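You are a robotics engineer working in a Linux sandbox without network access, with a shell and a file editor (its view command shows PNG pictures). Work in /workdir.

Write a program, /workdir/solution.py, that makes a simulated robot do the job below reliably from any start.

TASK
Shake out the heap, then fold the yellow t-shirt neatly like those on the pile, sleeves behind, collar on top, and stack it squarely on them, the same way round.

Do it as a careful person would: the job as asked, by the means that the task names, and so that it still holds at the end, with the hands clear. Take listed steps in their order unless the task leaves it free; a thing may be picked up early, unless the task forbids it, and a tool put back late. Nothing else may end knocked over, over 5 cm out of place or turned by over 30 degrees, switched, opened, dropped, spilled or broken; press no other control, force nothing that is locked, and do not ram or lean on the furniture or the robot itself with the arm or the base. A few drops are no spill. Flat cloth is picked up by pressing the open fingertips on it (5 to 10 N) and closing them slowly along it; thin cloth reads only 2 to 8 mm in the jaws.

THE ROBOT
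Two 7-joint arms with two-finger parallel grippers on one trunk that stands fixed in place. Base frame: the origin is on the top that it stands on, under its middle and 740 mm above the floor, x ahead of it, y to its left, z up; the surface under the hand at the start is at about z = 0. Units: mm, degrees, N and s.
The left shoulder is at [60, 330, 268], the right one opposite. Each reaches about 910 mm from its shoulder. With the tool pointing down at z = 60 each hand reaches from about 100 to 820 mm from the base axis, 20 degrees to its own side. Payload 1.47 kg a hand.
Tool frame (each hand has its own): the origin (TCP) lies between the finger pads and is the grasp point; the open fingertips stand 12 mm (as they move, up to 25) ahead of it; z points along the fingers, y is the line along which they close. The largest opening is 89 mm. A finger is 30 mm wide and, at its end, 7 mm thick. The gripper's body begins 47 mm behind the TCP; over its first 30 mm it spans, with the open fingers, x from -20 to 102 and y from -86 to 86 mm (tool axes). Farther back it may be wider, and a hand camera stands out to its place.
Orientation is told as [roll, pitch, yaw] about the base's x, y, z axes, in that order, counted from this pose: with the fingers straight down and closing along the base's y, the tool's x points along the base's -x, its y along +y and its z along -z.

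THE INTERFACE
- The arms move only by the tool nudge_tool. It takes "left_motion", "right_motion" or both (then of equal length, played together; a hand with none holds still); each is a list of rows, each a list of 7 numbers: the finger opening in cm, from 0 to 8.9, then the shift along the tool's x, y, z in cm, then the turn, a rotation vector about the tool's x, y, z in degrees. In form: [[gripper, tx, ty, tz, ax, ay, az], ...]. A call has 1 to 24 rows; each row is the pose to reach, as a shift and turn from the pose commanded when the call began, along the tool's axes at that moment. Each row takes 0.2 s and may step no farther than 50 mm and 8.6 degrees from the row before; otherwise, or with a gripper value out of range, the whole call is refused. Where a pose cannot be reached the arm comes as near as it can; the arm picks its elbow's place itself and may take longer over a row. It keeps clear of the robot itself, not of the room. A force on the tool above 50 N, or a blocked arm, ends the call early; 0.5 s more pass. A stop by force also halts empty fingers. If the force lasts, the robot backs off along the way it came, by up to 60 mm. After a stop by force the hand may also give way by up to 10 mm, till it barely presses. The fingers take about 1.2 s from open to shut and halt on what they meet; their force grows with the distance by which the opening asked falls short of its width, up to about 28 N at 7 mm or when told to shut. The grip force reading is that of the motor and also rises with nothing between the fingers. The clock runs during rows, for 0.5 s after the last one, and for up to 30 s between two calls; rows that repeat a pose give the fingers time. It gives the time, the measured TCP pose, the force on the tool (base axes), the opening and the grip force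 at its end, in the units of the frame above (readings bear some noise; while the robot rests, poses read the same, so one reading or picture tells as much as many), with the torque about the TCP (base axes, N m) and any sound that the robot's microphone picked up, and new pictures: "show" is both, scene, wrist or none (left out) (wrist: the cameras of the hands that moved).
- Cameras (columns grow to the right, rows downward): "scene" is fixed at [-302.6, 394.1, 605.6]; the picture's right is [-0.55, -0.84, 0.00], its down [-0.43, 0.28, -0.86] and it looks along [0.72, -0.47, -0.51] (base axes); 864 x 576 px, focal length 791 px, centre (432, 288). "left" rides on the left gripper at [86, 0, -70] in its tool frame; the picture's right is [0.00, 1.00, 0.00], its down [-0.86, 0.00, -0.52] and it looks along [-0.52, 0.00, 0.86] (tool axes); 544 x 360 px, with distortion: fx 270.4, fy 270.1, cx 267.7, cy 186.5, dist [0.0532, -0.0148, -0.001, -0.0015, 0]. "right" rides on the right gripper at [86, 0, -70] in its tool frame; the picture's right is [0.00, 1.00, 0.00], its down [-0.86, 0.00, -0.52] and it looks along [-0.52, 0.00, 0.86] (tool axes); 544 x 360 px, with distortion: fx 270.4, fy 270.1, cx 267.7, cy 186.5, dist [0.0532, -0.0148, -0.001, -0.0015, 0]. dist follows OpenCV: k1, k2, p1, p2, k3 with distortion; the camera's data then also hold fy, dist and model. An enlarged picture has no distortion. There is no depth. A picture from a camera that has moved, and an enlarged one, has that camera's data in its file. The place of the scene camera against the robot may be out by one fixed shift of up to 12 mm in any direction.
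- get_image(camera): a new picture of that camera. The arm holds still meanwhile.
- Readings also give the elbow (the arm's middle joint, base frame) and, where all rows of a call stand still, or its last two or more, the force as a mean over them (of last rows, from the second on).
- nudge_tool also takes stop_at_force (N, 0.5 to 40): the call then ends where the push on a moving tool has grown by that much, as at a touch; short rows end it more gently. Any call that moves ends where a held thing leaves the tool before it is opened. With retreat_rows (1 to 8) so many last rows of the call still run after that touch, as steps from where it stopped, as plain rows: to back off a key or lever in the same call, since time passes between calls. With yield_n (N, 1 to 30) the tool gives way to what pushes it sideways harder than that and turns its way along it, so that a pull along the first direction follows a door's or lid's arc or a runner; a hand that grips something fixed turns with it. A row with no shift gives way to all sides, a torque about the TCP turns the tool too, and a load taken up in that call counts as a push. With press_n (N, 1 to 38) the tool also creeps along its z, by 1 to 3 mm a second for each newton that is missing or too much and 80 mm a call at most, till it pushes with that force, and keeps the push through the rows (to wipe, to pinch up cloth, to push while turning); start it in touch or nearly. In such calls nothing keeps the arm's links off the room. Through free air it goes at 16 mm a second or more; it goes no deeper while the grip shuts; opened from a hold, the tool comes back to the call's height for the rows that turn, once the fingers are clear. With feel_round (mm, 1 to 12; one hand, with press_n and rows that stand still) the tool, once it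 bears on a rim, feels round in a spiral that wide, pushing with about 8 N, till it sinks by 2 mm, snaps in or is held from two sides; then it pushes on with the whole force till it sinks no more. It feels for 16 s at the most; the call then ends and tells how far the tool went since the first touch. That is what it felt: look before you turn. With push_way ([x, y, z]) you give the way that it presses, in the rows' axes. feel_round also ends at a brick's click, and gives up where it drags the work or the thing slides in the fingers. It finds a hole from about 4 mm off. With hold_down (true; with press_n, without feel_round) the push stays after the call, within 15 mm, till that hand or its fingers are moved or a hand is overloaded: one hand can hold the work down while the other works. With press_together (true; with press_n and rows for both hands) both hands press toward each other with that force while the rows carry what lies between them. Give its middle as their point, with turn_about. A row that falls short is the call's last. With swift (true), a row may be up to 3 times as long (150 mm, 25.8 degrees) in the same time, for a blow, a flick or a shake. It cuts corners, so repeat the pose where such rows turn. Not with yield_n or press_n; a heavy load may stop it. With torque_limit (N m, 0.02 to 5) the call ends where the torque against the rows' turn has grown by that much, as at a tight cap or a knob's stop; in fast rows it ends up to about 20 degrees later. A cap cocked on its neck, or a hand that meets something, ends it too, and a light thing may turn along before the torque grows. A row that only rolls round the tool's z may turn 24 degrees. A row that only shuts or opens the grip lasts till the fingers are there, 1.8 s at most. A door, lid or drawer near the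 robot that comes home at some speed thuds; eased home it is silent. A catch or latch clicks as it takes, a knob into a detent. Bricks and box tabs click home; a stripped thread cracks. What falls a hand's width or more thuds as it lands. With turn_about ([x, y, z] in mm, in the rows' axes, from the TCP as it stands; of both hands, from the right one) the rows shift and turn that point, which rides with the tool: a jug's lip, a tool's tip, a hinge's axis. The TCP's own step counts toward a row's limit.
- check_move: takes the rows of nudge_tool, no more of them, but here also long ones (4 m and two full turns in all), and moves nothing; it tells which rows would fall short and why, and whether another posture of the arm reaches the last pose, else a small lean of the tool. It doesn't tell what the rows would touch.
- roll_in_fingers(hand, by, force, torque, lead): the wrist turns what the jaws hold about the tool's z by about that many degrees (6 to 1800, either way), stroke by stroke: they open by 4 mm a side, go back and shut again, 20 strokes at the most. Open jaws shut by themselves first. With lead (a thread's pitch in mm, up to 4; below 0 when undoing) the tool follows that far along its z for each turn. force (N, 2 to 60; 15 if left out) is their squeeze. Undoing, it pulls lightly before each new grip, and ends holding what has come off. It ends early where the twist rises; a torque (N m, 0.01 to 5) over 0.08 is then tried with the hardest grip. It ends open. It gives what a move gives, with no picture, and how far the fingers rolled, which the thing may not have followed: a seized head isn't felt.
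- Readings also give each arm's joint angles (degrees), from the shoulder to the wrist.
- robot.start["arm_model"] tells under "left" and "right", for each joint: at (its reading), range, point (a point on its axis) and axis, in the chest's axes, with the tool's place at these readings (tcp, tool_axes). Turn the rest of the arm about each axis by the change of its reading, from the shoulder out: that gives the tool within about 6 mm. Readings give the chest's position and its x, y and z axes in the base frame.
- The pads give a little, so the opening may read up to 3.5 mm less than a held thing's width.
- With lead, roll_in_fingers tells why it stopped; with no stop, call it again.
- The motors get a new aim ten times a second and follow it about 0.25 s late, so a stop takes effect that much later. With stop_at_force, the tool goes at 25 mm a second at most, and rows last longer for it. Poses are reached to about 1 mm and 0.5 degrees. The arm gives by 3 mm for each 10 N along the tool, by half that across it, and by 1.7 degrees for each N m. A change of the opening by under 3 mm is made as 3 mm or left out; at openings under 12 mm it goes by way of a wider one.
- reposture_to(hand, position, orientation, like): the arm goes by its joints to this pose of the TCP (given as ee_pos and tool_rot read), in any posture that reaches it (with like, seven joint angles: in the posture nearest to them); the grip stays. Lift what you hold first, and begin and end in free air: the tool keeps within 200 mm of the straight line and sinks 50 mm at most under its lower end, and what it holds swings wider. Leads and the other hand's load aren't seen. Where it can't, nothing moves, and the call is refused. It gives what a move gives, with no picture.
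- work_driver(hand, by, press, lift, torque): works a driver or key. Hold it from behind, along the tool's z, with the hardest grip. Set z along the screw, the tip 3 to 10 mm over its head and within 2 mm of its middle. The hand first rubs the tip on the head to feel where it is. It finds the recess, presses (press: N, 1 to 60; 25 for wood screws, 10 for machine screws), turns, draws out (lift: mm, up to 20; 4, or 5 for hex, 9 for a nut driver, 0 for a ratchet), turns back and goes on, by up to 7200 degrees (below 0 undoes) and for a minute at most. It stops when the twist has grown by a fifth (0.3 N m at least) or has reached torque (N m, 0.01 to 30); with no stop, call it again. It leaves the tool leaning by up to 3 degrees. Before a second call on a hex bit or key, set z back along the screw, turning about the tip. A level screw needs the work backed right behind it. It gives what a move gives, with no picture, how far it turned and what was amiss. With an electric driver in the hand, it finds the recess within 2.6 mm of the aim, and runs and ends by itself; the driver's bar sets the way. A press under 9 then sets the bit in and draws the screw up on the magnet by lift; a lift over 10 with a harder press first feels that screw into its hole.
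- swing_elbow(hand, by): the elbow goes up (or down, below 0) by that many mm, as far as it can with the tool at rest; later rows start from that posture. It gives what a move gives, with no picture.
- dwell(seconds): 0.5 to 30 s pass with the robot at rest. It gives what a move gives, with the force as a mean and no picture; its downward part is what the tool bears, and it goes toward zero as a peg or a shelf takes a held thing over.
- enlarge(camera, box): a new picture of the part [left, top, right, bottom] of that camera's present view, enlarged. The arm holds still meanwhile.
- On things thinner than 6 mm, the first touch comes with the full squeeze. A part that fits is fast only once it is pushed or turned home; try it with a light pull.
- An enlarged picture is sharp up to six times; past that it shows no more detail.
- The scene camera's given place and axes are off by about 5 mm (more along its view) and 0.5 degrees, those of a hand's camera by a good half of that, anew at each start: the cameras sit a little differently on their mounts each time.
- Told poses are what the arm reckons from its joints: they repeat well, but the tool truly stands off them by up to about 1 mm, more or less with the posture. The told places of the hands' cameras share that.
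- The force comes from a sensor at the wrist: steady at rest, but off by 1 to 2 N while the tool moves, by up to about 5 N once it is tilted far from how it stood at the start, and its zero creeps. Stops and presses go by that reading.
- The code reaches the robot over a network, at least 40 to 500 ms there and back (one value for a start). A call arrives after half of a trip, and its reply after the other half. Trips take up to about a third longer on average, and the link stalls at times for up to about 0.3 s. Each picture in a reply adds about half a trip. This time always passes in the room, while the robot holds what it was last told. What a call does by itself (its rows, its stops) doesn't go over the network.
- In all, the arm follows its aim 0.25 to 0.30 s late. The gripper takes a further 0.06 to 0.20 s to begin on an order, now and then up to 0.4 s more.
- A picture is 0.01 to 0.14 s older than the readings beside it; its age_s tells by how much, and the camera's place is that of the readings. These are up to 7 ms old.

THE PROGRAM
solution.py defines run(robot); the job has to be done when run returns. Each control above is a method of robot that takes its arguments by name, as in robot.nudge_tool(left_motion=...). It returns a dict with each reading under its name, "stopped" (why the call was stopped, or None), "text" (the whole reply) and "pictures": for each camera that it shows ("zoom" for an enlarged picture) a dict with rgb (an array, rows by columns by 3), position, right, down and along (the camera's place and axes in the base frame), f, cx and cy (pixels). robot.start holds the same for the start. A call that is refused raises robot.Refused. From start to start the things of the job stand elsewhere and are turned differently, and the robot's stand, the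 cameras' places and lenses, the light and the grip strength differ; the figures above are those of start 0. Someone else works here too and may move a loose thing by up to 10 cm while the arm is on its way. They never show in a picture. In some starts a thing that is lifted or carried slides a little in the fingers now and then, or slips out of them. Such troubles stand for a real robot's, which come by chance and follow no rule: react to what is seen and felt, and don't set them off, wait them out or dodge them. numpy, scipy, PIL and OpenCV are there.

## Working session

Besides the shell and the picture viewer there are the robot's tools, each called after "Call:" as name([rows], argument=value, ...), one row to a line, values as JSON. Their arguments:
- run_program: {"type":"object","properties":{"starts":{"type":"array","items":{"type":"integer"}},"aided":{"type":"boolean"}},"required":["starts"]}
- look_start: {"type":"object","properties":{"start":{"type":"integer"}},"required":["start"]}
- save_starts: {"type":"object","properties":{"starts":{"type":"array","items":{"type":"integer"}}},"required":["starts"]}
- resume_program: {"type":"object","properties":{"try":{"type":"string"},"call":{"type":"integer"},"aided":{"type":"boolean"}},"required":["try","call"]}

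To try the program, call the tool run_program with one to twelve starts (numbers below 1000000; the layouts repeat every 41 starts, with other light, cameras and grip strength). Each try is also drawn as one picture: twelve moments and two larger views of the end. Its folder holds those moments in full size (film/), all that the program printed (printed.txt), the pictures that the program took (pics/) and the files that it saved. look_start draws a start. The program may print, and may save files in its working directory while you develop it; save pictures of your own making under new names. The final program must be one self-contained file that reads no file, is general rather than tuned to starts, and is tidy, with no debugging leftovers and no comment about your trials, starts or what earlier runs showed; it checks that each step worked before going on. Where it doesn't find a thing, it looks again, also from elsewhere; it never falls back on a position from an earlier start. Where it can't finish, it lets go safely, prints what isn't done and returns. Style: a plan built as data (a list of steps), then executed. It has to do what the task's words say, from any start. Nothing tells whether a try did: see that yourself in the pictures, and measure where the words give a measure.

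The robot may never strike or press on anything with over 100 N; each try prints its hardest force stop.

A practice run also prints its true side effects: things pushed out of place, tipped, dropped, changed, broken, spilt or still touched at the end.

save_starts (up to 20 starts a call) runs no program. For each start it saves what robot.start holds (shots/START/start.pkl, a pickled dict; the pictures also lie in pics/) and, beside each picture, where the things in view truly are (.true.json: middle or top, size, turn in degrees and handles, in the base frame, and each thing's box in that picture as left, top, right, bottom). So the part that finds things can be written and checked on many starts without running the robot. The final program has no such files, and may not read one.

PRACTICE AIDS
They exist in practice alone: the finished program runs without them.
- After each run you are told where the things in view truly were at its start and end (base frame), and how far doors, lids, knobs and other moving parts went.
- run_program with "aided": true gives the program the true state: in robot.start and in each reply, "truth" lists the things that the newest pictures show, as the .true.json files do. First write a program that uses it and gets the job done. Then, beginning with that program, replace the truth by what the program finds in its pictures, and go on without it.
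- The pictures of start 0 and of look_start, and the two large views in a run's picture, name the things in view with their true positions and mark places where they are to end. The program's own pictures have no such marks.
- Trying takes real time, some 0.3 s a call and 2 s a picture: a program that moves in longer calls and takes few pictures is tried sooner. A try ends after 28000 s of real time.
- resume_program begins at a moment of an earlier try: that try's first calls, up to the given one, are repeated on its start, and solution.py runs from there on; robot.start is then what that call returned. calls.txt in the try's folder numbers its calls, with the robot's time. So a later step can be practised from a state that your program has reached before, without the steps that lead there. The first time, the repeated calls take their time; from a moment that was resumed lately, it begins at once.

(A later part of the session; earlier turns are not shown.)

```bash
cd /workdir && cat src/a_arms.py src/d_hands.py
```

```text
"""Shakes out a heaped t-shirt, folds it and stacks it on a pile of folded ones.

Lengths are in mm, angles in degrees and forces in N, all in the base frame.
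"""
from collections import namedtuple
from contextlib import suppress
from functools import partial

import cv2
import numpy as np
from scipy import ndimage, optimize
from scipy.spatial.transform import Rotation

HANDS = ("left", "right")
SIDE = {"left": 1, "right": -1}
OTHER = {"left": "right", "right": "left"}
SHOULDER = {hand: np.array([60.0, 330.0 * SIDE[hand]]) for hand in HANDS}
DOWN = np.diag([-1.0, 1.0, -1.0])
YAW_MIDDLE = 140
MAX_ROWS = 24
OPEN = 89
WORKPLACE_X = (-180, 630)


class Setback(Exception):
    """A step did not work; the shirt has to be looked at again."""


def heading(angle):
    return np.array([np.cos(np.radians(angle)), np.sin(np.radians(angle))])


def angle_of(vector):
    return np.degrees(np.arctan2(vector[1], vector[0]))


def unit(vector):
    return np.asarray(vector, float) / max(np.linalg.norm(vector), 1e-9)


def across(vector):
    return np.array([-vector[1], vector[0]])


def wrap(angle, middle=0.0, period=360):
    return (angle - middle + period / 2) % period - period / 2 + middle


def finger_reach(opening):
    """How far the fingertips stand ahead of the TCP at this opening."""
    return np.sqrt(55.0**2 - ((opening - 18) / 2) ** 2) - 30


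class Pose(namedtuple("Pose", "x y z yaw lean_x lean_y grip")):
    """A hand's pose: the lean tips the wrist toward that horizontal direction."""

    @classmethod
    def at(cls, xy, z, yaw, lean=(0, 0), grip=0):
        return cls(xy[0], xy[1], z, yaw, lean[0], lean[1], grip)

    @property
    def xy(self):
        return np.array(self[:2])

    @property
    def place(self):
        return np.array(self[:3])

    @property
    def lean(self):
        return np.array(self[4:6])

    @property
    def axes(self):
        tip = Rotation.from_rotvec([-self.lean_y, self.lean_x, 0], degrees=True)
        return (tip * Rotation.from_euler("z", self.yaw, degrees=True)).as_matrix() @ DOWN

    def but(self, xy=None, lean=None, **fields):
        if xy is not None:
            fields.update(x=xy[0], y=xy[1])
        if lean is not None:
            fields.update(lean_x=lean[0], lean_y=lean[1])
        return self._replace(**fields)

    def raised(self, by):
        return self._replace(z=self.z + by)


class Arm:
    """One arm's geometry, to foresee its postures and the room that it takes up."""

    HAND_BALLS = np.array([[86, 0, -70, 27], [60, 0, -105, 15], [0, 28, -75, 38], [0, -28, -75, 38], [0, 0, -130, 50],
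                           [0, 0, -195, 52], [0, 0, -262, 55], [0, 0, -25, 20], [0, 0, -25, 20]], float)
    ARM_RADII = [62, 52, 52, 58, 96]
    RADII = np.r_[HAND_BALLS[:, 3], ARM_RADII]

    def __init__(self, model, chest):
        self.zero, self.limits = np.array(model["at"]), np.array(model["range"])
        self.points = np.array(model["point"]) + chest
        self.spins = np.array([unit(axis) for axis in model["axis"]])
        self.skews = np.cross(np.eye(3), self.spins[:, None])
        self.tcp, self.tool = np.array(model["tcp"]) + chest, np.array(model["tool_axes"]).T

    def chain(self, joints):
        """The tool's place and axes, and each joint's point and axis."""
        turn, shift, points, spins = np.eye(3), np.zeros(3), [], []
        for angle, point, spin, skew in zip(np.radians(joints - self.zero), self.points, self.spins, self.skews):
            points.append(turn @ point + shift)
            spins.append(turn @ spin)
            turn = turn @ (np.eye(3) + np.sin(angle) * skew + (1 - np.cos(angle)) * skew @ skew)
            shift = points[-1] - turn @ point
        return turn @ self.tcp + shift, turn @ self.tool, np.array(points), np.array(spins)

    def step(self, joints, goal_place, goal_axes, elbow_lift=0.0):
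        """The least change of the joints toward a tool pose, with a swing that raises the elbow."""
        place, axes, points, spins = self.chain(joints)
        error = np.r_[(goal_place - place) / 1000, np.cross(axes.T, goal_axes.T).sum(0) / 2]
        rates = np.hstack([np.cross(spins, place - points) / 1000, spins]).T
        swing = elbow_lift * np.r_[np.cross(spins[:3], points[3] - points[:3])[:, 2] / 1000, np.zeros(4)]
        change = swing + rates.T @ np.linalg.solve(rates @ rates.T + 1e-5 * np.eye(6), error - rates @ swing)
        return joints + np.degrees(change), points, spins

    def elbow_raised(self, joints):
        place, axes = self.chain(joints)[:2]
        for _ in range(40):
            joints = self.step(joints, place, axes, 2.0)[0]
        return joints

    def solve(self, joints, pose, elbow_lift=0.0):
        """The joints that reach a pose, starting from a rough guess."""
        for _ in range(30):
            change = self.step(joints, pose.place, pose.axes, elbow_lift)[0] - joints
            joints = joints + change * min(1, 15 / max(np.abs(change).max(), 1e-9))
        return joints

    def balls(self, joints, grip):
        """The middles of the balls that cover the hand, the forearm and the elbow."""
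        place, axes, points, spins = self.chain(joints)
        hand = self.HAND_BALLS[:, :3].copy()
        hand[-2:, 1] = grip / 2 + 22, -grip / 2 - 22
        wrist, elbow = points[4], points[3]
        forearm = spins[4] * np.sign(spins[4] @ (elbow - wrist))
        return np.vstack([place + hand @ axes.T, wrist + np.outer([0, 90, 180, 270], forearm), elbow])

    def follow(self, joints, track):
        """The joints at a track's end, the balls that cover the arm along it, and its least distance from a stop."""
        balls, slack = [], np.inf
        for pose in track:
            goal = pose.axes
            joints = self.step(self.step(joints, pose.place, goal)[0], pose.place, goal)[0]
            slack = min(slack, (joints - self.limits[:, 0]).min(), (self.limits[:, 1] - joints).min())
            balls.append(self.balls(joints, pose.grip))
        return joints, np.array(balls), slack


def fixed_balls():
    """The camera pole with its bracket, and the arms' feet and shoulders, as (x, y, z, radius)."""
    pole = [[0, 0, 20, 52], [35, 0, 65, 35]] + [[-0.25 * z, 0, 70 + z, 30] for z in range(0, 700, 50)]
    feet = [[*SHOULDER[hand], z, radius] for hand in HANDS for z, radius in ((30, 64), (110, 58), (190, 60), (268, 85))]
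    return np.array(pole + feet, float)


def room_left(balls):
    """The least gap between the arms, and from them to the trunk, the table and the bounds of the workplace."""
    fixed, radii = fixed_balls(), Arm.RADII
    left, right = balls["left"], balls["right"]
    gaps = [(np.linalg.norm(left[:, :, None] - right[:, None], axis=3) - radii[:, None] - radii).min()]
    for arm in (left, right):
        hand = arm[:, :len(Arm.HAND_BALLS)]
        gaps += [(np.linalg.norm(hand[:, :, None] - fixed[:, :3], axis=3) - Arm.HAND_BALLS[:, 3:] - fixed[:, 3]).min(),
                 (arm[..., 0] - radii).min() - WORKPLACE_X[0], WORKPLACE_X[1] - (arm[..., 0] + radii).max(),
                 (hand[:, 0, 2] - radii[0]).min()]
    return min(gaps)


class Arms:
    """Moves the hands along way points given in the base frame."""

    def __init__(self, robot):
        self.robot = robot
        self.reply = robot.start
        self.arm = {hand: Arm(robot.start["arm_model"][hand], robot.start["chest position"]) for hand in HANDS}
        self.pose = {}
        for hand in HANDS:
            width = self.width(hand)
            self.read_pose(hand, YAW_MIDDLE * SIDE[hand], min(width, OPEN) if width > 20 else 0)

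    def width(self, hand):
        return self.reply[hand + "_width"]

    def read_pose(self, hand, yaw_near, grip):
        """Takes the commanded pose from the readings, allowing for the arm's give."""
        axes = Rotation.from_euler("xyz", self.reply[hand + "_tool_rot"], degrees=True).as_matrix() @ DOWN
        place = np.array(self.reply[hand + "_ee_pos"], float)
        force = np.array(self.reply[hand + "_force"], float)
        if np.linalg.norm(force) > 4:
            place -= 0.15 * (force + axes[:, 2] * (force @ axes[:, 2]))
        lean = -unit(axes[:2, 2]) * np.degrees(np.arccos(np.clip(-axes[2, 2], -1, 1)))
        spin = Pose(0, 0, 0, 0, *lean, 0).axes @ DOWN
        yaw = angle_of((spin.T @ axes @ DOWN)[:2, 0])
        self.pose[hand] = Pose(*place, wrap(yaw, yaw_near), *lean, grip)

    def joints(self, hand):
        return np.array(self.reply[hand + "_joint angles"], float)

    def rows(self, hand, poses):
        start, rows, last = self.pose[hand], [], np.zeros(3)
        back = start.axes.T
        for pose in poses:
            turn = Rotation.from_matrix(back @ pose.axes).as_rotvec(degrees=True)
            last = min(turn, turn - 360 * unit(turn), key=lambda option: np.linalg.norm(option - last))
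            rows.append([float(pose.grip) / 10, *(back @ (pose.place - start.place) / 10).tolist(), *last.tolist()])
        return rows

    def divide(self, ways, step, turn, starts=None):
        """Cuts the hands' way points into rows that they pass together."""
        tracks = {hand: [(starts or self.pose)[hand]] for hand in ways}
        for goals in zip(*ways.values()):
            legs = [(np.array(tracks[hand][-1]), np.array(goal)) for hand, goal in zip(ways, goals)]
            count = max(max(np.linalg.norm((b - a)[:3]) / step, np.linalg.norm((b - a)[3:6]) / turn) for a, b in legs)
            count = max(1, int(np.ceil(count)))
            for hand, (a, b) in zip(ways, legs):
                tracks[hand] += [Pose(*(a + (b - a) * k / count)[:6], b[6]) for k in range(1, count + 1)]
        return {hand: track[1:] for hand, track in tracks.items()}

    def room(self, *stages, postures=None):
        """The least gap on these ways, with the elbows raised between stages; a joint near its stop counts as one.

        A hand with a posture, (pose, joints), starts from there.
        """
        poses, joints, gaps = dict(self.pose), {hand: self.joints(hand) for hand in HANDS}, []
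        for hand, posture in (postures or {}).items():
            poses[hand], joints[hand] = posture
        for number, ways in enumerate(stages):
            tracks, balls = self.divide(ways, 45, 14, poses), {}
            for hand in HANDS:
                if number and hand in ways:
                    joints[hand] = self.arm[hand].elbow_raised(joints[hand])
                track = tracks.get(hand, [poses[hand]])
                joints[hand], balls[hand], slack = self.arm[hand].follow(joints[hand], track)
                poses[hand] = track[-1]
                gaps += [12 + 2 * slack] if hand in ways else []
            gaps.append(room_left(balls))
        return min(gaps)

    def raise_elbow(self, hand):
        arm, joints = self.arm[hand], self.joints(hand)
        if np.linalg.norm(arm.chain(arm.elbow_raised(joints))[2][3] - arm.chain(joints)[2][3]) > 25:
            self.reply = self.robot.swing_elbow(hand=hand, by=200)
            self.read_pose(hand, self.pose[hand].yaw, self.pose[hand].grip)

    def reachable(self, ways):
        tracks = self.divide(ways, 1e4, 60)
        motion = {hand + "_motion": self.rows(hand, track) for hand, track in tracks.items()}
        try:
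            return "fall short" not in self.robot.check_move(**motion)["text"]
        except self.robot.Refused:
            return False

    def play(self, tracks, **options):
        motion = {hand + "_motion": self.rows(hand, track) for hand, track in tracks.items()}
        self.reply = self.robot.nudge_tool(**motion, **options)
        for hand, track in tracks.items():
            self.read_pose(hand, track[-1].yaw, track[-1].grip)

    def move(self, ways, step=45, turn=7.5, show="none", **options):
        """Follows the way points; raises Setback if the hands do not get there."""
        tracks = self.divide(ways, step, turn)
        count = len(next(iter(tracks.values())))
        for part in np.array_split(np.arange(count), -(-count // MAX_ROWS)):
            piece = {hand: track[part[0]:part[-1] + 1] for hand, track in tracks.items()}
            shown = show if part[-1] == count - 1 else "none"
            self.play(piece, show=shown, **options)
            if "left the tool" in (self.reply["stopped"] or "") and all(track[-1].grip for track in piece.values()):
                self.play(self.divide({hand: track[-1:] for hand, track in piece.items()}, step, turn), show=shown, **options)
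            if self.reply["stopped"]:
                raise Setback(self.reply["stopped"])
            for hand, track in piece.items():
                if np.linalg.norm(self.pose[hand].place - track[-1].place) > 10:
                    raise Setback(f"the {hand} hand did not reach its place")


PINCH_FORCE = 7
AMPLE_ROOM = 18
SHOULDER_TURN = 70
LONGEST_SPAN = 615


def wrist_and_elbow(hand, pose):
    """Roughly how far the wrist is from the shoulder's axis and from the shoulder, and the elbow's x."""
    tool = pose.axes[:, 2]
    flange = pose.place - 269 * tool - [*SHOULDER[hand], 268]
    out = np.array([*unit(flange[:2]), 0])
    wrist = flange - 76 * unit(np.cross(tool, np.cross(out, tool)))
    radius, span = wrist @ out, np.linalg.norm(wrist)
    bend = np.arccos(np.clip((298**2 + span**2 - 351**2) / (2 * 298 * span), -1, 1))
    return radius, span, SHOULDER[hand][0] + out[0] * 298 * np.cos(np.arctan2(wrist[2], radius) + bend)


def eased(hand, pose, way=(1.0, 0.0)):
    """The pose, leant along that line just enough for the arm to be neither cramped nor stretched."""
    way = np.asarray(way) * (1 if (pose.xy - SHOULDER[hand]) @ way >= 0 else -1)
    stretched = wrist_and_elbow(hand, pose)[1] > LONGEST_SPAN
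    for lean in range(0, 44, 2):
        leant = pose.but(lean=pose.lean + lean * (-way if stretched else way))
        radius, span, elbow_x = wrist_and_elbow(hand, leant)
        if radius > 145 and elbow_x > -35 and span <= LONGEST_SPAN:
            break
    return leant


def wrist_turn(hand, pose):
    """The last joint's turn from its stop, 0 to 360."""
    out = (pose.place - 269 * pose.axes[:, 2])[:2] - SHOULDER[hand]
    return (pose.yaw - angle_of(out)) * SIDE[hand]


def wound(hand, way, period=180):
    """The way with each further half or whole turn of the jaws that the wrist allows."""
    ways = [[pose.but(yaw=pose.yaw + period * k) for pose in way] for k in range(-4, 5)]
    return [way for way in ways if all(8 < wrist_turn(hand, pose) < 352 for pose in way)]


def staged(ways, breaks):
    """The ways cut before these way points, where the elbows are to be raised."""
    cuts = [0, *breaks, None]
    return [{hand: way[start:end] for hand, way in ways.items()} for start, end in zip(cuts, cuts[1:])]


def camera_gap(ways):
    """A quick measure of the room between each hand's camera and the other hand."""
    gaps = []
    for poses in zip(*ways.values()):
        cameras = [pose.place + pose.axes @ [86, 0, -70] for pose in poses]
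        bodies = [pose.place + pose.axes @ [0, 0, -70] for pose in poses]
        gaps += [np.linalg.norm(cameras[0] - cameras[1]) - 54]
        gaps += [np.linalg.norm(camera - body) - 65 for camera, body in zip(cameras, bodies[::-1])]
    return min(gaps)


class Hands(Arms):
    """Cloth handling with one hand or both."""

    def routes(self, goals):
        """Ways through free air to these poses: straight, or turning the hands while they are well apart."""
        def apart(hand, like, x=None):
            x = np.clip(like.x, 210, 450) if x is None else x
            return eased(hand, Pose.at((x, 170 * SIDE[hand]), 260, like.yaw, grip=goals[hand].grip))

        now = self.pose
        yield {hand: [goal] for hand, goal in goals.items()}
        yield {hand: [apart(hand, goal), goal] for hand, goal in goals.items()}
        yield {hand: [apart(hand, now[hand]), goal] for hand, goal in goals.items()}
        yield {hand: [apart(hand, now[hand]), apart(hand, now[hand], 345), apart(hand, goal, 345), apart(hand, goal), goal]
               for hand, goal in goals.items()}

    def roomiest(self, options, stages_of=lambda option: [option]):
        """The first option with ample room, else the one with the most; None if all are too tight."""
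        rated = []
        for option in options:
            stages = stages_of(option)
            rated.append((self.room(*stages), option))
            if rated[-1][0] >= AMPLE_ROOM and self.reachable(stages[0]):
                return option
        rated = sorted((pair for pair in rated if 0 < pair[0] < AMPLE_ROOM), key=lambda pair: -pair[0])
        return next((option for _, option in rated[:6] if self.reachable(stages_of(option)[0])), None)

    def travel(self, route, **options):
        """Moves empty hands through free air."""
        self.move({hand: way + way[-1:] for hand, way in route.items()}, step=60, turn=14, swift=True, **options)

    def go_to(self, goals, **options):
        route = self.roomiest(self.routes(goals))
        if route is None:
            for hand in goals:
                self.raise_elbow(hand)
            route = self.roomiest(self.routes(goals))
        if route is None:
            raise Setback("no free way for the arms")
        self.travel(route, **options)

    def approach(self, plans, breaks=()):
        """Brings the hands over the start of the best of these plans, and returns it with its turn of the jaws."""
        def stages(option):
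            route, ways = option
            first, *rest = staged(ways, breaks)
            return [{hand: route[hand] + way for hand, way in first.items()}, *rest]

        def options():
            for plan in plans:
                turned = [{}]
                for hand, way in plan.items():
                    turned = [{**ways, hand: option} for ways in turned for option in wound(hand, way)]
                for ways in turned:
                    if len(ways) == 1 or camera_gap(ways) > 0:
                        for route in self.routes({hand: self.hover(hand, way[0]) for hand, way in ways.items()}):
                            yield route, ways

        best = self.roomiest(options(), stages)
        if best is None:
            raise Setback("out of reach")
        self.travel(best[0])
        return best[1]

    def upright(self, hand, pose, shoulder_turn=None):
        """The joints that reach a pose with the elbow at its highest, or with the shoulder turned as given."""
        bearing = -SIDE[hand] * angle_of((pose.place - 269 * pose.axes[:, 2])[:2] - SHOULDER[hand])
        joints = self.arm[hand].solve(np.array([bearing, 10, 0, 100, 0, 90, wrist_turn(hand, pose) - 180]), pose, 1.0)
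        if shoulder_turn is None:
            return joints
        return self.arm[hand].solve(joints + (shoulder_turn - joints[0]) * np.array([1, 0, -1, 0, 0, 0, 0]), pose)

    def swing_room(self, hand, joints):
        """The least gap while the arm goes by its joints to that posture."""
        way = np.linspace(self.joints(hand), joints, 12)[1:]
        other = OTHER[hand]
        return room_left({hand: np.array([self.arm[hand].balls(stop, OPEN) for stop in way]),
                          other: self.arm[other].balls(self.joints(other), OPEN)[None]})

    def swing(self, hand, pose, joints):
        """Takes an empty hand to a pose by way of its joints."""
        turn = Rotation.from_matrix(pose.axes @ DOWN).as_euler("xyz", degrees=True)
        try:
            self.reply = self.robot.reposture_to(hand=hand, position=pose.place.tolist(), orientation=turn.tolist(),
                                                 like=joints.tolist())
        except self.robot.Refused as refusal:
            raise Setback(str(refusal)) from refusal
        self.read_pose(hand, pose.yaw, self.pose[hand].grip)

    def square_elbows(self):
        """Brings the arms back to the posture in which the elbows give way sideways, not backward."""
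        for hand in HANDS:
            if abs(self.joints(hand)[0] - SHOULDER_TURN) > 14:
                self.swing(hand, self.pose[hand], self.upright(hand, self.pose[hand], SHOULDER_TURN))

    @staticmethod
    def touching(xy, surface, yaw, lean=(0, 0), opening=0):
        """The pose in which the fingertips meet a level surface at this place."""
        pose = Pose.at(xy, 0, yaw, lean, opening)
        axes = pose.axes
        tips = axes[:, 2] * finger_reach(opening)
        drop = abs(axes[2, 0]) * 15 + abs(axes[2, 1]) * (opening / 2 + 7)
        return pose.but(xy=pose.xy - tips[:2], z=surface - tips[2] + drop)

    def pinch_pose(self, hand, xy, closing, opening=40, surface=3):
        """Fingertips on the cloth at this place, closing along that line."""
        yaw = angle_of(closing) - 90
        lean = eased(hand, self.touching(xy, surface, yaw, opening=opening), across(unit(closing))).lean
        return self.touching(xy, surface, yaw, lean, opening)

    @staticmethod
    def hover(hand, pose):
        return eased(hand, pose.raised(85))

    def press(self, poses, slides, grip):
        """Presses the open fingertips on the cloth, and slides the hands along it while they go to that opening."""
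        self.move({hand: [pose.raised(25), pose.raised(4)] for hand, pose in poses.items()}, step=35)
        self.play({hand: [self.pose[hand]] * 2 + [self.pose[hand].but(xy=self.pose[hand].xy + slide, grip=grip) for slide in slides]
                   for hand in poses}, press_n=PINCH_FORCE)

    def pinch(self, poses, slide=(0, 0)):
        self.press(poses, np.outer((0.3, 0.65, 1, 1), slide) if np.any(slide) else [slide], 0)
        self.check_hold(poses)

    def check_hold(self, hands):
        for hand in hands:
            if self.width(hand) < 0.4:
                raise Setback(f"the {hand} hand holds nothing")

    def release(self, opening=45, sweep=(0, 0)):
        """Opens both hands and lifts them off; with a sweep they first brush the edge that they held flat."""
        self.move({hand: [self.pose[hand].but(grip=opening)] for hand in HANDS})
        swept = {hand: pose.but(xy=pose.xy + sweep) for hand, pose in self.pose.items()}
        options = [{hand: [pose, pose.but(xy=pose.xy + 0.2 * np.asarray(sweep)).raised(25),
                           self.hover(hand, pose.but(xy=pose.xy + [3 * ahead, 0], lean=pose.lean + [ahead, 0]))]
                    for hand, pose in swept.items()} for ahead in (0, 10, 20)]
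        self.move(max(options, key=lambda ways: min(self.room(ways), AMPLE_ROOM)), step=18 if np.any(sweep) else 45)
```

```bash
cd /workdir && cat src/b_vision.py src/c_shapes.py; cat dev/seq.py dev/hem2.py dev/rgbview.py dev/ends.py
```

```text
def project(picture, points):
    """Picture columns and rows of base-frame points; -1 behind the camera."""
    rays = points - np.asarray(picture["position"])
    depth = rays @ np.asarray(picture["along"])
    ahead = depth > 1
    depth = np.where(ahead, depth, 1)
    x, y = rays @ np.asarray(picture["right"]) / depth, rays @ np.asarray(picture["down"]) / depth
    if picture.get("dist") is not None:
        k1, k2, p1, p2, k3 = picture["dist"]
        r = np.minimum(x * x + y * y, 2.5)
        gain = 1 + k1 * r + k2 * r**2 + k3 * r**3
        x, y = x * gain + 2 * p1 * x * y + p2 * (r + 2 * x * x), y * gain + p1 * (r + 2 * y * y) + 2 * p2 * x * y
    columns = picture["f"] * x + picture["cx"]
    rows = picture.get("fy", picture["f"]) * y + picture["cy"]
    return np.where(ahead, columns, -1).astype(np.float32), np.where(ahead, rows, -1).astype(np.float32)


class Grid:
    """A level window seen from above: rows run against x, columns against y."""

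    def __init__(self, x_range, y_range, cell):
        self.corner, self.cell = np.array([x_range[1], y_range[1]], float), cell
        self.x, self.y = np.meshgrid(np.arange(x_range[1], x_range[0], -cell),
                                     np.arange(y_range[1], y_range[0], -cell), indexing="ij")

    def points(self, z):
        return np.dstack([self.x, self.y, np.full(self.x.shape, z)])

    def places(self, mask):
        return np.column_stack([self.x[mask], self.y[mask]])

    def sample(self, layer, places):
        index = (self.corner - np.asarray(places, float)) / self.cell
        return ndimage.map_coordinates(layer, np.moveaxis(np.atleast_2d(index), -1, 0), output=float, order=1,
                                       mode="nearest")

    def fill(self, outline):
        mask = np.zeros(self.x.shape, np.uint8)
        index = (self.corner - outline)[:, ::-1] / self.cell
        return cv2.fillPoly(mask, [np.round(index * 8).astype(np.int32)], 1, shift=3) > 0


class Photo:
    """A hand camera's picture, with how yellow each pixel is against the wooden top."""

    YELLOW_OVER_WOOD = 0.43
    FINGER_ROW = 205

    def __init__(self, picture):
        self.picture = picture
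        rgb = cv2.GaussianBlur(np.asarray(picture["rgb"], np.float32), (0, 0), 0.8) + 2
        self.light = np.log(rgb[..., 0] + rgb[..., 1])
        self.green = np.log(rgb[..., 1] / rgb[..., 0])
        tint = self.green + np.log(rgb[..., 1] / rgb[..., 2])
        rows, columns = np.indices(tint.shape)
        height, width = tint.shape
        inside = (np.minimum(rows, height - 1 - rows) > 1) & (np.minimum(columns, width - 1 - columns) > 1)
        self.trust = (inside * np.exp(-np.hypot(columns - width / 2, rows - height / 2) / 50)).astype(np.float32)
        bench = Grid((110, 330), picture["position"][1] + np.array([-330, 330]), 8).points(0)
        clear = self.pick(self.trust * (rows < self.FINGER_ROW), bench) > 0
        tints, greens, lights = (self.pick(layer, bench)[clear] for layer in (tint, self.green, self.light))
        wood = np.abs(tints - np.percentile(tints, 15)) < 0.15
        self.yellow = (tint - np.median(tints[wood])) / self.YELLOW_OVER_WOOD
        self.green -= np.median(greens[wood])
        dark = (self.light < np.median(lights[wood]) - 0.8) & (self.yellow < 0.5)
        fingers = ndimage.binary_opening((rows > self.FINGER_ROW) & (dark | (self.yellow < -0.4)), iterations=2)
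        fingers = ndimage.binary_propagation(fingers & (rows > height - 8), mask=fingers)
        self.trust[ndimage.distance_transform_edt(~fingers) < 9] = 0

    def pick(self, layer, points):
        return cv2.remap(layer, *project(self.picture, points), cv2.INTER_LINEAR)


class TopView:
    """Photos laid together on a level plane."""

    def __init__(self, photos, grid, z=3):
        self.photos, self.grid, self.z = photos, grid, z
        points = grid.points(z)
        self.trust = np.array([photo.pick(photo.trust, points) for photo in photos])
        self.seen = self.trust.max(0) > 0
        self.yellow = self.blend([photo.pick(photo.yellow, points) for photo in photos])
        self.green = self.blend([photo.pick(photo.green, points) for photo in photos])
        self.lights = [photo.pick(photo.light, points) for photo in photos]
        self.cloth = ndimage.binary_opening(self.seen & (self.yellow > 0.55), iterations=2)

    def blend(self, layers):
        return (np.array(layers) * self.trust).sum(0) / np.maximum(self.trust.sum(0), 1e-12)

    def patches(self, least_area=6000):
        """The separate pieces of cloth in view, the largest first."""
        labels, count = ndimage.label(self.cloth)
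        areas = ndimage.sum(self.cloth, labels, range(1, count + 1)) * self.grid.cell**2
        return [ndimage.binary_fill_holes(labels == k + 1) for k in np.argsort(-areas) if areas[k] > least_area]

    def creases(self):
        """Thin dark lines, such as seams and edges, as a share of the brightness."""
        fine, wide = 1.5 / self.grid.cell, 6 / self.grid.cell
        return self.blend([cv2.GaussianBlur(light, (0, 0), wide) - cv2.GaussianBlur(light, (0, 0), fine)
                           for light in self.lights])


class Frame:
    """Places on a garment: u from its collar toward its hem, v to the left of that."""

    def __init__(self, collar, angle):
        self.collar, self.angle = np.asarray(collar, float), angle
        self.along = heading(angle)
        self.side = across(self.along)

    def place(self, u, v=0.0):
        return self.collar + np.multiply.outer(u, self.along) + np.multiply.outer(v, self.side)

    def local(self, places):
        offset = np.asarray(places) - self.collar
        return offset @ self.along, offset @ self.side


class Patch:
    """One piece of cloth in a top view."""

    def __init__(self, view, mask):
        self.view, self.grid, self.mask = view, view.grid, mask
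        self.places = self.grid.places(mask)
        self.rim = self.grid.places(mask & ~ndimage.binary_erosion(mask))
        self.middle = self.places.mean(0)
        self.area = len(self.places) * self.grid.cell**2
        inner, outer = ndimage.distance_transform_edt(mask), ndimage.distance_transform_edt(~mask)
        self.depth_map = np.where(mask, inner - 0.5, 0.5 - outer) * self.grid.cell

    def depth(self, places):
        """How far inside the cloth these places are; below zero outside."""
        return self.grid.sample(self.depth_map, places)

    def tip(self, direction, near=None):
        """The part of the rim, or of the rim near a place, that lies farthest in that direction."""
        reach = self.rim @ unit(direction)
        if near is not None:
            reach = reach - 3 * np.maximum(np.linalg.norm(self.rim - near, axis=1) - 60, 0)
        return self.rim[reach > reach.max() - 3].mean(0)

    def far_ends(self):
        """The two tips that lie farthest apart."""
        ways = [heading(angle) for angle in range(0, 180, 2)]
        way = max(ways, key=lambda way: np.ptp(self.rim @ way))
        return self.tip(way), self.tip(-way)

    def inward(self, tip, by):
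        """A place on the cloth that far in from a tip."""
        near = self.places[np.linalg.norm(self.places - tip, axis=1) < 2 * by]
        return tip - by * unit(tip - near.mean(0))

    def edge(self, start, way):
        """Where a line from a place on the cloth last leaves it."""
        line = start + np.outer(np.arange(0, 320.0), way)
        on_cloth = np.flatnonzero(self.depth(line) > 0)
        return line[on_cloth[-1]] if len(on_cloth) else line[0]


SHIRT_LENGTH, SHIRT_HALF_WIDTH, COLLAR_HALF_WIDTH = 425, 161, 58
SHOULDER_POINT, ARMPIT = (36, 143), 185
PACKET_LENGTH, PACKET_HALF_WIDTH = 224, 89


def shirt_edges(folded_sides=()):
    """Points along the neck, shoulders, sides and hem of the shirt, as (u, v), with these sides folded in."""
    neck = [((11, 0), (8, 35), 2), ((SHIRT_LENGTH, 60), (SHIRT_LENGTH, 10), 3)]
    open_side = [((0, COLLAR_HALF_WIDTH), SHOULDER_POINT, 7), ((SHIRT_LENGTH, 126), (SHIRT_LENGTH, 80), 3),
                 ((ARMPIT + 45, SHIRT_HALF_WIDTH), (SHIRT_LENGTH - 30, SHIRT_HALF_WIDTH), 10)]
    folded_side = [((0, COLLAR_HALF_WIDTH), (8, 75), 2), ((45, PACKET_HALF_WIDTH), (SHIRT_LENGTH - 30, PACKET_HALF_WIDTH), 14)]
    return np.vstack([np.linspace(*line) * [1, side] for side in (1, -1)
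                      for line in neck + (folded_side if side in folded_sides else open_side)])


def fit_outline(patch, folded_sides=(), angles=(0, 180)):
    """The frame in which the shirt's edges best follow the patch's rim, and by how much they miss it."""
    edges = shirt_edges(folded_sides)

    def misses(values):
        return patch.depth(Frame(values[:2], values[2]).place(*edges.T))

    def guess(angle):
        return [*(patch.middle - Frame((0, 0), angle).place(210, -35 * sum(folded_sides))), angle]

    fits = [optimize.least_squares(misses, guess(angle), loss="soft_l1", f_scale=4, diff_step=1e-3,
                                   x_scale=[1, 1, 0.3], max_nfev=30) for angle in angles]
    best = min(fits, key=lambda fit: fit.cost)
    return Frame(best.x[:2], best.x[2]), np.abs(best.fun)


def front_neckline(patch, frame):
    """How dark the strongest line is that runs where the low neckline of the front would."""
    lines, v = patch.view.creases(), np.linspace(-40, 40, 33)
    return max(np.median(patch.grid.sample(lines, frame.place(u - 0.014 * v**2, v + shift)))
               for u in range(58, 84, 2) for shift in range(-10, 11, 2))


def hem_corners(patch, toward):
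    """The two corners of the end of the cloth that lies in that direction, by the hand on their side."""
    return {hand: patch.tip(toward + [0, 0.8 * SIDE[hand]]) for hand in HANDS}
# seq.py res runs... : last look of turn, side 1, side 2, half per run (one row per run... two runs a row)
import sys; sys.path.insert(0,'/workdir/dev')
from stage import *
ims=[]; res=float(sys.argv[1])
for r in sys.argv[2:]:
    L=looks(r)
    for pat,W,z in (('turn|spread',(50,560,-230,230),4),('one side',(50,560,-230,230),8),('other side',(50,560,-130,130),10),('half',(50,560,-130,130),22)):
        p=[x for x in L if re.search(pat,x[0])][-1][1]
        im,v=picture(p,W,res,z); im=np.clip((im.astype(float)-40)*1.6,0,255).astype('u1'); label(im,r.split('/')[-1][4:]+' '+p[0].split('/')[-1][:3]); ims.append(im)
rows=[np.hstack(ims[k:k+4]) for k in range(0,len(ims),4)]
tile(rows,2,'/workdir/pics/a.jpg')
import sys; sys.path.insert(0,'/workdir/dev')
from stage import *
ims=[]
for r in sys.argv[1:]:
    L=looks(r)
    for p in [x for x in L if re.search('turn|spread',x[0])][-2:]:
        im,v=picture(p[1],(400,550,-200,200),0.6,4); im=np.clip((im.astype(float)-60)*2.2,0,255).astype('u1'); label(im,r.split('/')[-1][4:]+' '+p[1][0].split('/')[-1][:3]); ims.append(im)
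tile(ims,2,'/workdir/pics/a.jpg')
# rgbview.py cols width n runs... : the last n one-hand pictures of each run, cropped round the middle
import sys,glob; sys.path.insert(0,'/workdir/dev')
from off import *
G=lib(); globals().update(G)
cols=int(sys.argv[1]); res=float(sys.argv[2]); sel=eval('slice(%s)'%sys.argv[3]); ims=[]
for r in sys.argv[4:]:
    for p in [p for p in pairs(r) if len(p)==1][sel]:
        c=load(p[0]); z=55; o=np.array(c['position']); a=np.array(c['along']); m=(o+a*(z-o[2])/a[2])[:2]
        v=TopView([Photo(c)],Grid(m[0]+np.array([-170,170]),m[1]+np.array([-170,170]),res),z)
        im=rgb(v); im=np.clip(im*(150/np.percentile(im,90)),0,255).astype('u1'); label(im,r.split('/')[-1]+' '+p[0].split('/')[-1][:3]); ims.append(im)
tile(ims,cols,'/workdir/pics/a.jpg')
# ends.py runs... : the packet's true corners in the frame of the pile's top shirt (u from its collar edge -114.5 .. fold +114.5)
import sys,re,numpy as np
for r in sys.argv[1:]:
    piles=None; step=''; out=[]
    for l in open(r+'/log.txt'):
        if l.startswith('====='): step=l[6:].strip()
        if l.startswith('BLOCK') and step=='fold it in half': pk=l.strip()[6:]
        if l.startswith('    piles'): piles=eval(l[10:].replace('np.float64',''))
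        if l.startswith('    truth') and piles and ('stack' in step or 'back' in step):
            m=re.match(r'    truth (.*) box (.*) neck (.*) open (\S+) top (\S+)',l); own,box,neck=[np.array(eval(m[k])) for k in (1,2,3)]
            if float(m[5])<55: continue
            c,a=piles[0]; a=np.radians(a); R=np.array([[np.cos(a),np.sin(a)],[-np.sin(a),np.cos(a)]]); loc=lambda p:(p[...,:2]-c[:2])@R.T
            b=loc(box); b=b[np.lexsort((b[:,1],b[:,0]>0))]; n=loc(neck)
            low='' if len(piles)<2 else f' low {np.round(loc(np.array(piles[1][0]))).astype(int).tolist()} {piles[1][1]-piles[0][1]:.0f}'
            out.append(f"   {step[:5]:5} collar end {np.round(b[:2]).astype(int).tolist()} fold end {np.round(b[2:]).astype(int).tolist()} neck {np.round(n).astype(int).tolist()} z{neck[2]:.0f} top {m[5]}{low}")
    print(r[5:],'packet',locals().get('pk')); print('\n'.join(out[:1]+out[-1:]))
```

```bash
cd /workdir && cat dev/dbg.py dev/dbg2.py dev/aid1.py dev/build.sh; python dev/rgbview.py 6 1.1 " -1,None" runs/039_*
```

```text
import os, time, json
START = int(os.getcwd().split('start')[-1].split('_')[0]) if 'start' in os.getcwd() else 0
LOG = open('log.txt', 'a'); T0 = time.time()
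def log(*a):
    LOG.write(' '.join(str(np.round(x, 1).tolist()) if isinstance(x, (np.ndarray, float, np.floating)) else str(x) for x in a) + '\n'); LOG.flush()
class Spy:
    def __init__(s, r):
        import pickle
        if 'arm_model' not in r.start: r.start['arm_model'] = pickle.load(open(f'/workdir/shots/{START}/start.pkl', 'rb'))['arm_model']
        s.r = r; s.start = r.start; s.Refused = r.Refused; s.n = 0; s.truth = {t['name']: t for t in r.start.get('truth') or []}
    def __getattr__(s, name):
        def call(**k):
            s.n += 1
            try: d = getattr(s.r, name)(**k)
            except s.r.Refused as e:
                log(f'#{s.n} {name} REFUSED', e); raise
            for t in d.get('truth') or []: s.truth[t['name']] = t
            if name == 'check_move' and 'every' in d['text']: pass
            elif name == 'check_move': log(f'#{s.n} check', d['text'][:260].replace('\n', ';'))
            elif 'left_ee_pos' in d:
                hs = [h for h in HANDS if h + '_motion' in k or k.get('hand') == h]
                log(f"#{s.n} [{time.time()-T0:.0f}s t={d['time']}] {name[:5]}", {a: (np.round(b).astype(int).tolist() if a == 'like' else b) for a, b in k.items() if 'motion' not in a and b != 'none' and a not in ('position', 'orientation', 'hand')} or '', 'STOP ' + d['stopped'] if d['stopped'] else '',
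                    *[f"| {h[0]} {np.round(d[h+'_ee_pos']).astype(int).tolist()} {np.round(d[h+'_tool_rot']).astype(int).tolist()} F{d[h+'_force']} w{d[h+'_width']} e{d[h+'_elbow'][0]:.0f} j{','.join(str(round(x)) for x in d[h+'_joint angles'])}" for h in hs])
                hp = [l for l in d['text'].split('\n') if 'hardest' in l]
                if hp and hp != getattr(s, 'hp', None): s.hp = hp; log('    HARDEST', hp)
                if 'short' in d['text']: log('    SHORT', d['text'].split('time:')[0][:300])
                if 'sound' in d['text'] or 'heard' in d['text']: log('    SOUND', [l for l in d['text'].split('\n') if 'sound' in l or 'heard' in l])
            return d
        return call
    def shirt(s):
        t = s.truth.get('yellow t-shirt')
        if t: log('    truth', t['own_corners'], 'box', t['corners'], 'neck', t['neck'], 'open', t['lies_open'], 'top', t['top_z'])
        return t
    def face_down(s):
        c = np.array(s.truth['yellow t-shirt']['own_corners'])[:, :2]
        return (c[:, 0] * np.roll(c[:, 1], -1) - c[:, 1] * np.roll(c[:, 0], -1)).sum() < 0
_room = Arms.room
def room(s, *ways, **k):
    r = _room(s, *ways, **k)
    if k and r < 18: log('    room', round(r), why(s, *ways, **k))
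    s.tried = getattr(s, 'tried', []) + [(r, ways)]; s.rooms = getattr(s, 'rooms', []) + [round(r)]; return r
Arms.room = room
_roomiest = Hands.roomiest
def roomiest(s, *a):
    s.rooms = []; s.tried = []; t = time.process_time(); r = _roomiest(s, *a)
    if len(s.rooms) > 1 or r is None or s.rooms[0] < 25: log('    rooms', s.rooms, f'{time.process_time()-t:.1f}s')
    if s.rooms and max(s.rooms) < 12: log('    why', why(s, *max(s.tried, key=lambda p: p[0])[1]))
    return r
Hands.roomiest = roomiest
def why(H, *stages, postures={}):
    poses = dict(H.pose); Q = {h: H.joints(h) for h in HANDS}; out = []
    for h, p in postures.items(): poses[h], Q[h] = p
    for sn, ways in enumerate(stages):
        tracks = H.divide(ways, 45, 14, poses); n = len(next(iter(tracks.values()))); B = {}
        for h in HANDS:
            q = Q[h]; bs = []; worst = (999,); T = tracks.get(h, [poses[h]] * n); qs = []
            if sn and h in ways: q = H.arm[h].elbow_raised(q)
            for i, p in enumerate(T):
                q, b, sl = H.arm[h].follow(q, [p]); bs.append(b[0]); qs.append(np.round(q).astype(int).tolist())
                if sl < worst[0]: worst = (round(sl), i, qs[-1], np.round(p).astype(int).tolist())
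            B[h] = np.array(bs); Q[h] = q; poses[h] = T[-1]
            if worst[0] < 3: out.append((sn, h, 'joint', worst))
            r = Arm.RADII; fx = fixed_balls(); k = len(Arm.HAND_BALLS)
            for name, g in (('fixed', np.linalg.norm(B[h][:, :k, None] - fx[:, :3], axis=3) - r[:k, None] - fx[:, 3]), ('rear', B[h][..., 0] - r - WORKPLACE_X[0]), ('front', WORKPLACE_X[1] - B[h][..., 0] - r), ('table', B[h][:, :1, 2] - r[0])):
                if g.min() < 15:
                    i = np.unravel_index(g.argmin(), g.shape); out.append((sn, h, name, round(g.min()), [int(x) for x in i], np.round(T[i[0]]).astype(int).tolist(), qs[i[0]]))
        g = np.linalg.norm(B['left'][:, :, None] - B['right'][:, None], axis=3) - r[:, None] - r
        if g.min() < 15:
            i = np.unravel_index(g.argmin(), g.shape); out.append((sn, 'arms', round(g.min()), [int(x) for x in i], [np.round(t[i[0]]).astype(int).tolist() for t in tracks.values()]))
    return out

def ticket(name):
    for k in range(1000):
        try: os.mkdir(f'/tmp/ticket_{name}_{k}'); return k
        except FileExistsError: pass

_swing_room = Hands.swing_room
def swing_room(s, h, q):
    r = _swing_room(s, h, q)
    if r < 18: log('    swing room', round(r), np.round(s.joints(h)).tolist(), np.round(q).tolist())
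    return r
Hands.swing_room = swing_room

def piles(H):
    ts = sorted((t for t in H.reply.get('truth') or [] if t['name'].startswith('folded')), key=lambda t: -t['centre'][2])
    if ts: log('    piles', [(t['centre'], wrap(t['yaw'] - 90)) for t in ts])
    H.robot.shirt()
def traced(cls, name, after=None):
    f = getattr(cls, name) if cls else globals()[name]
    def g(*a, **k):
        r = f(*a, **k); after(r, *a, **k); return r
    setattr(cls, name, g) if cls else globals().__setitem__(name, g)
traced(Job, 'look', lambda r, j, *a: (j.hands.robot.shirt(), log('LOOK', j.shirt.middle, round(j.shirt.area))))
traced(Job, 'look_at_pile', lambda b, j, *a: (piles(j.hands), log('PILE', j.pile.middle, wrap(j.pile.angle))))
traced(Job, 'find_pile', lambda b, j, *a: (piles(j.hands), j.pile and log('PILE', j.pile.middle, wrap(j.pile.angle), 'lane', j.lane)))
traced(Job, 'look_at_stack', lambda b, j, *a: (piles(j.hands), log('STACK', j.stack.block.middle, wrap(j.stack.block.angle), *j.stack.block[2:], 'over', *j.stack[2:])))
traced(Job, 'is_packet', lambda b, j: log('PACKET', b, j.packet.length, j.packet.width, 100 * j.shirt.area / j.packet.length / j.packet.width))
traced(None, 'steps_left', lambda r, j, f, s: log('LEFT', s, [x.name for x in r][:3], len(r)))
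traced(None, 'fit_outline', lambda r, p, *a: log('FIT', a[0] if a else '', r[0].collar, r[0].angle, 'miss', r[1].mean(), r[1].max()))
traced(None, 'block_around', lambda b, p, *a: log('BLOCK', *b))
traced(None, 'collar_lines', lambda c, *a: log('COLLAR', np.array(c, float) * 100))
traced(None, 'hem_corners', lambda c, *a: log('HEM', c['left'], c['right'], np.linalg.norm(c['left'] - c['right'])))
traced(Mover, 'stroke', lambda r, s, h, face, path, low: log('PUSH', face, path[0].middle, wrap(path[0].angle), '->', path[-1].middle, wrap(path[-1].angle), 'r', min(np.linalg.norm(p.behind(face) - SHOULDER[h]) for p in path)))
_attempt = attempt
def attempt(job, step):
    log('=====', step.name); ok = _attempt(job, step); log('CHECK', step.name, 'ok' if ok else 'FAILED'); return ok
_print = print
def print(*a): log('PRINT', *a); _print(*a)
_run = run
def run(robot):
    try: _run(Spy(robot))
    except Exception:
        import traceback; log(traceback.format_exc()); raise
    log('END')

_neck = front_neckline
def front_neckline(p, f):
    r = _neck(p, f); log('NECK', r * 1000); return r
_front = Job.shows_front
def shows_front(j):
    r = _front(j); R = j.hands.robot
    log('FACE', ('up' if r else 'down') if not R.truth else 'down' if R.face_down() else 'up', j.frame.collar, j.frame.angle, 'seen', r)
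    return r
Job.shows_front = shows_front
cd /workdir; cat src/[a-y]_*.py dev/dbg.py dev/dbg2.py dev/aid1.py "$@" > solution.py; python -c "import ast;ast.parse(open('solution.py').read())"; rm -rf /tmp/ticket_*; date
```

View /workdir/pics/a.jpg

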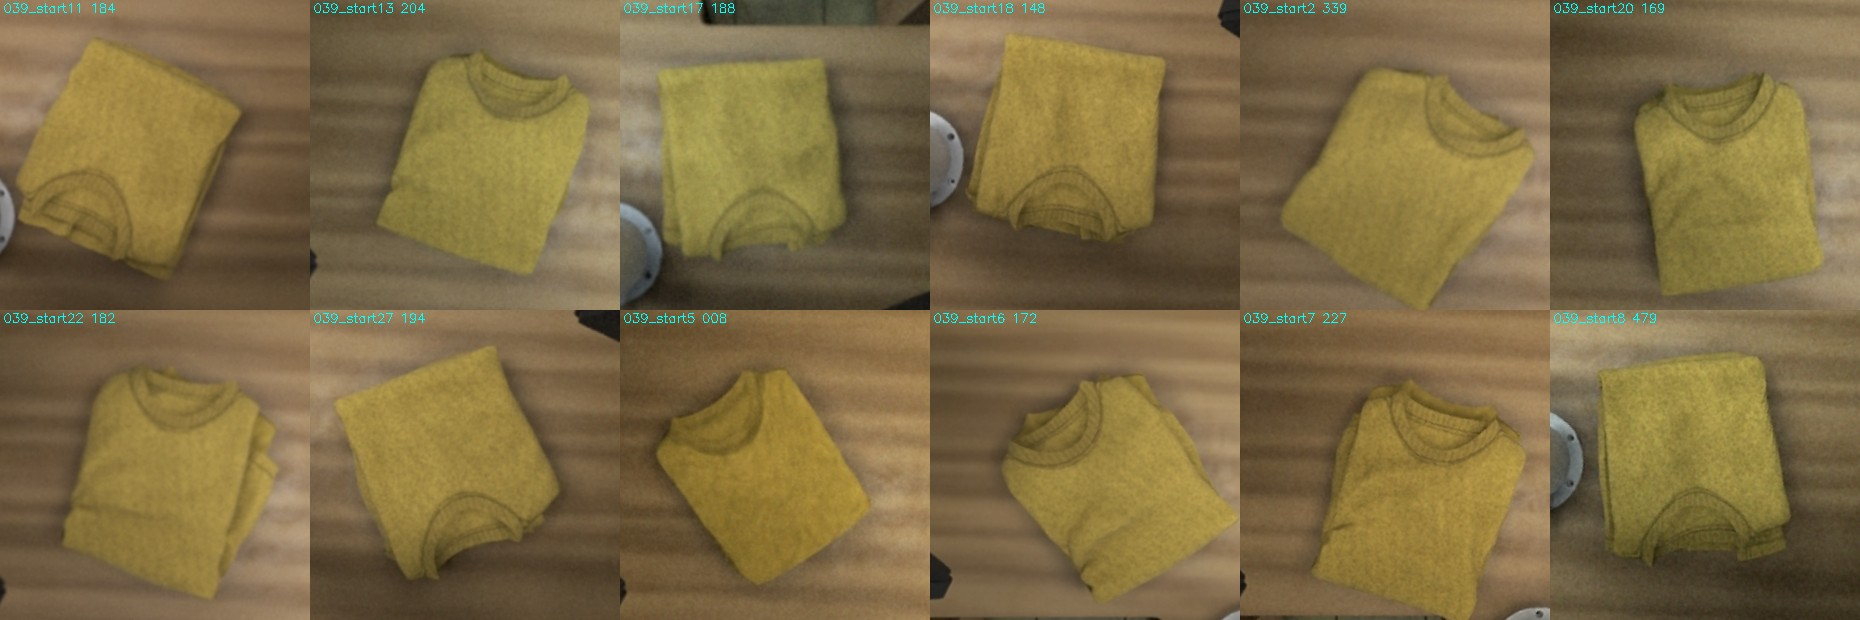

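```bash
cd /workdir && sed -i "s/'turn|spread'/'turn|spread|smooth'/" dev/seq.py dev/hem2.py && python dev/seq.py 1.6 runs/039_start{6,22,7,20,13,2}
```

```text
(no output)
```

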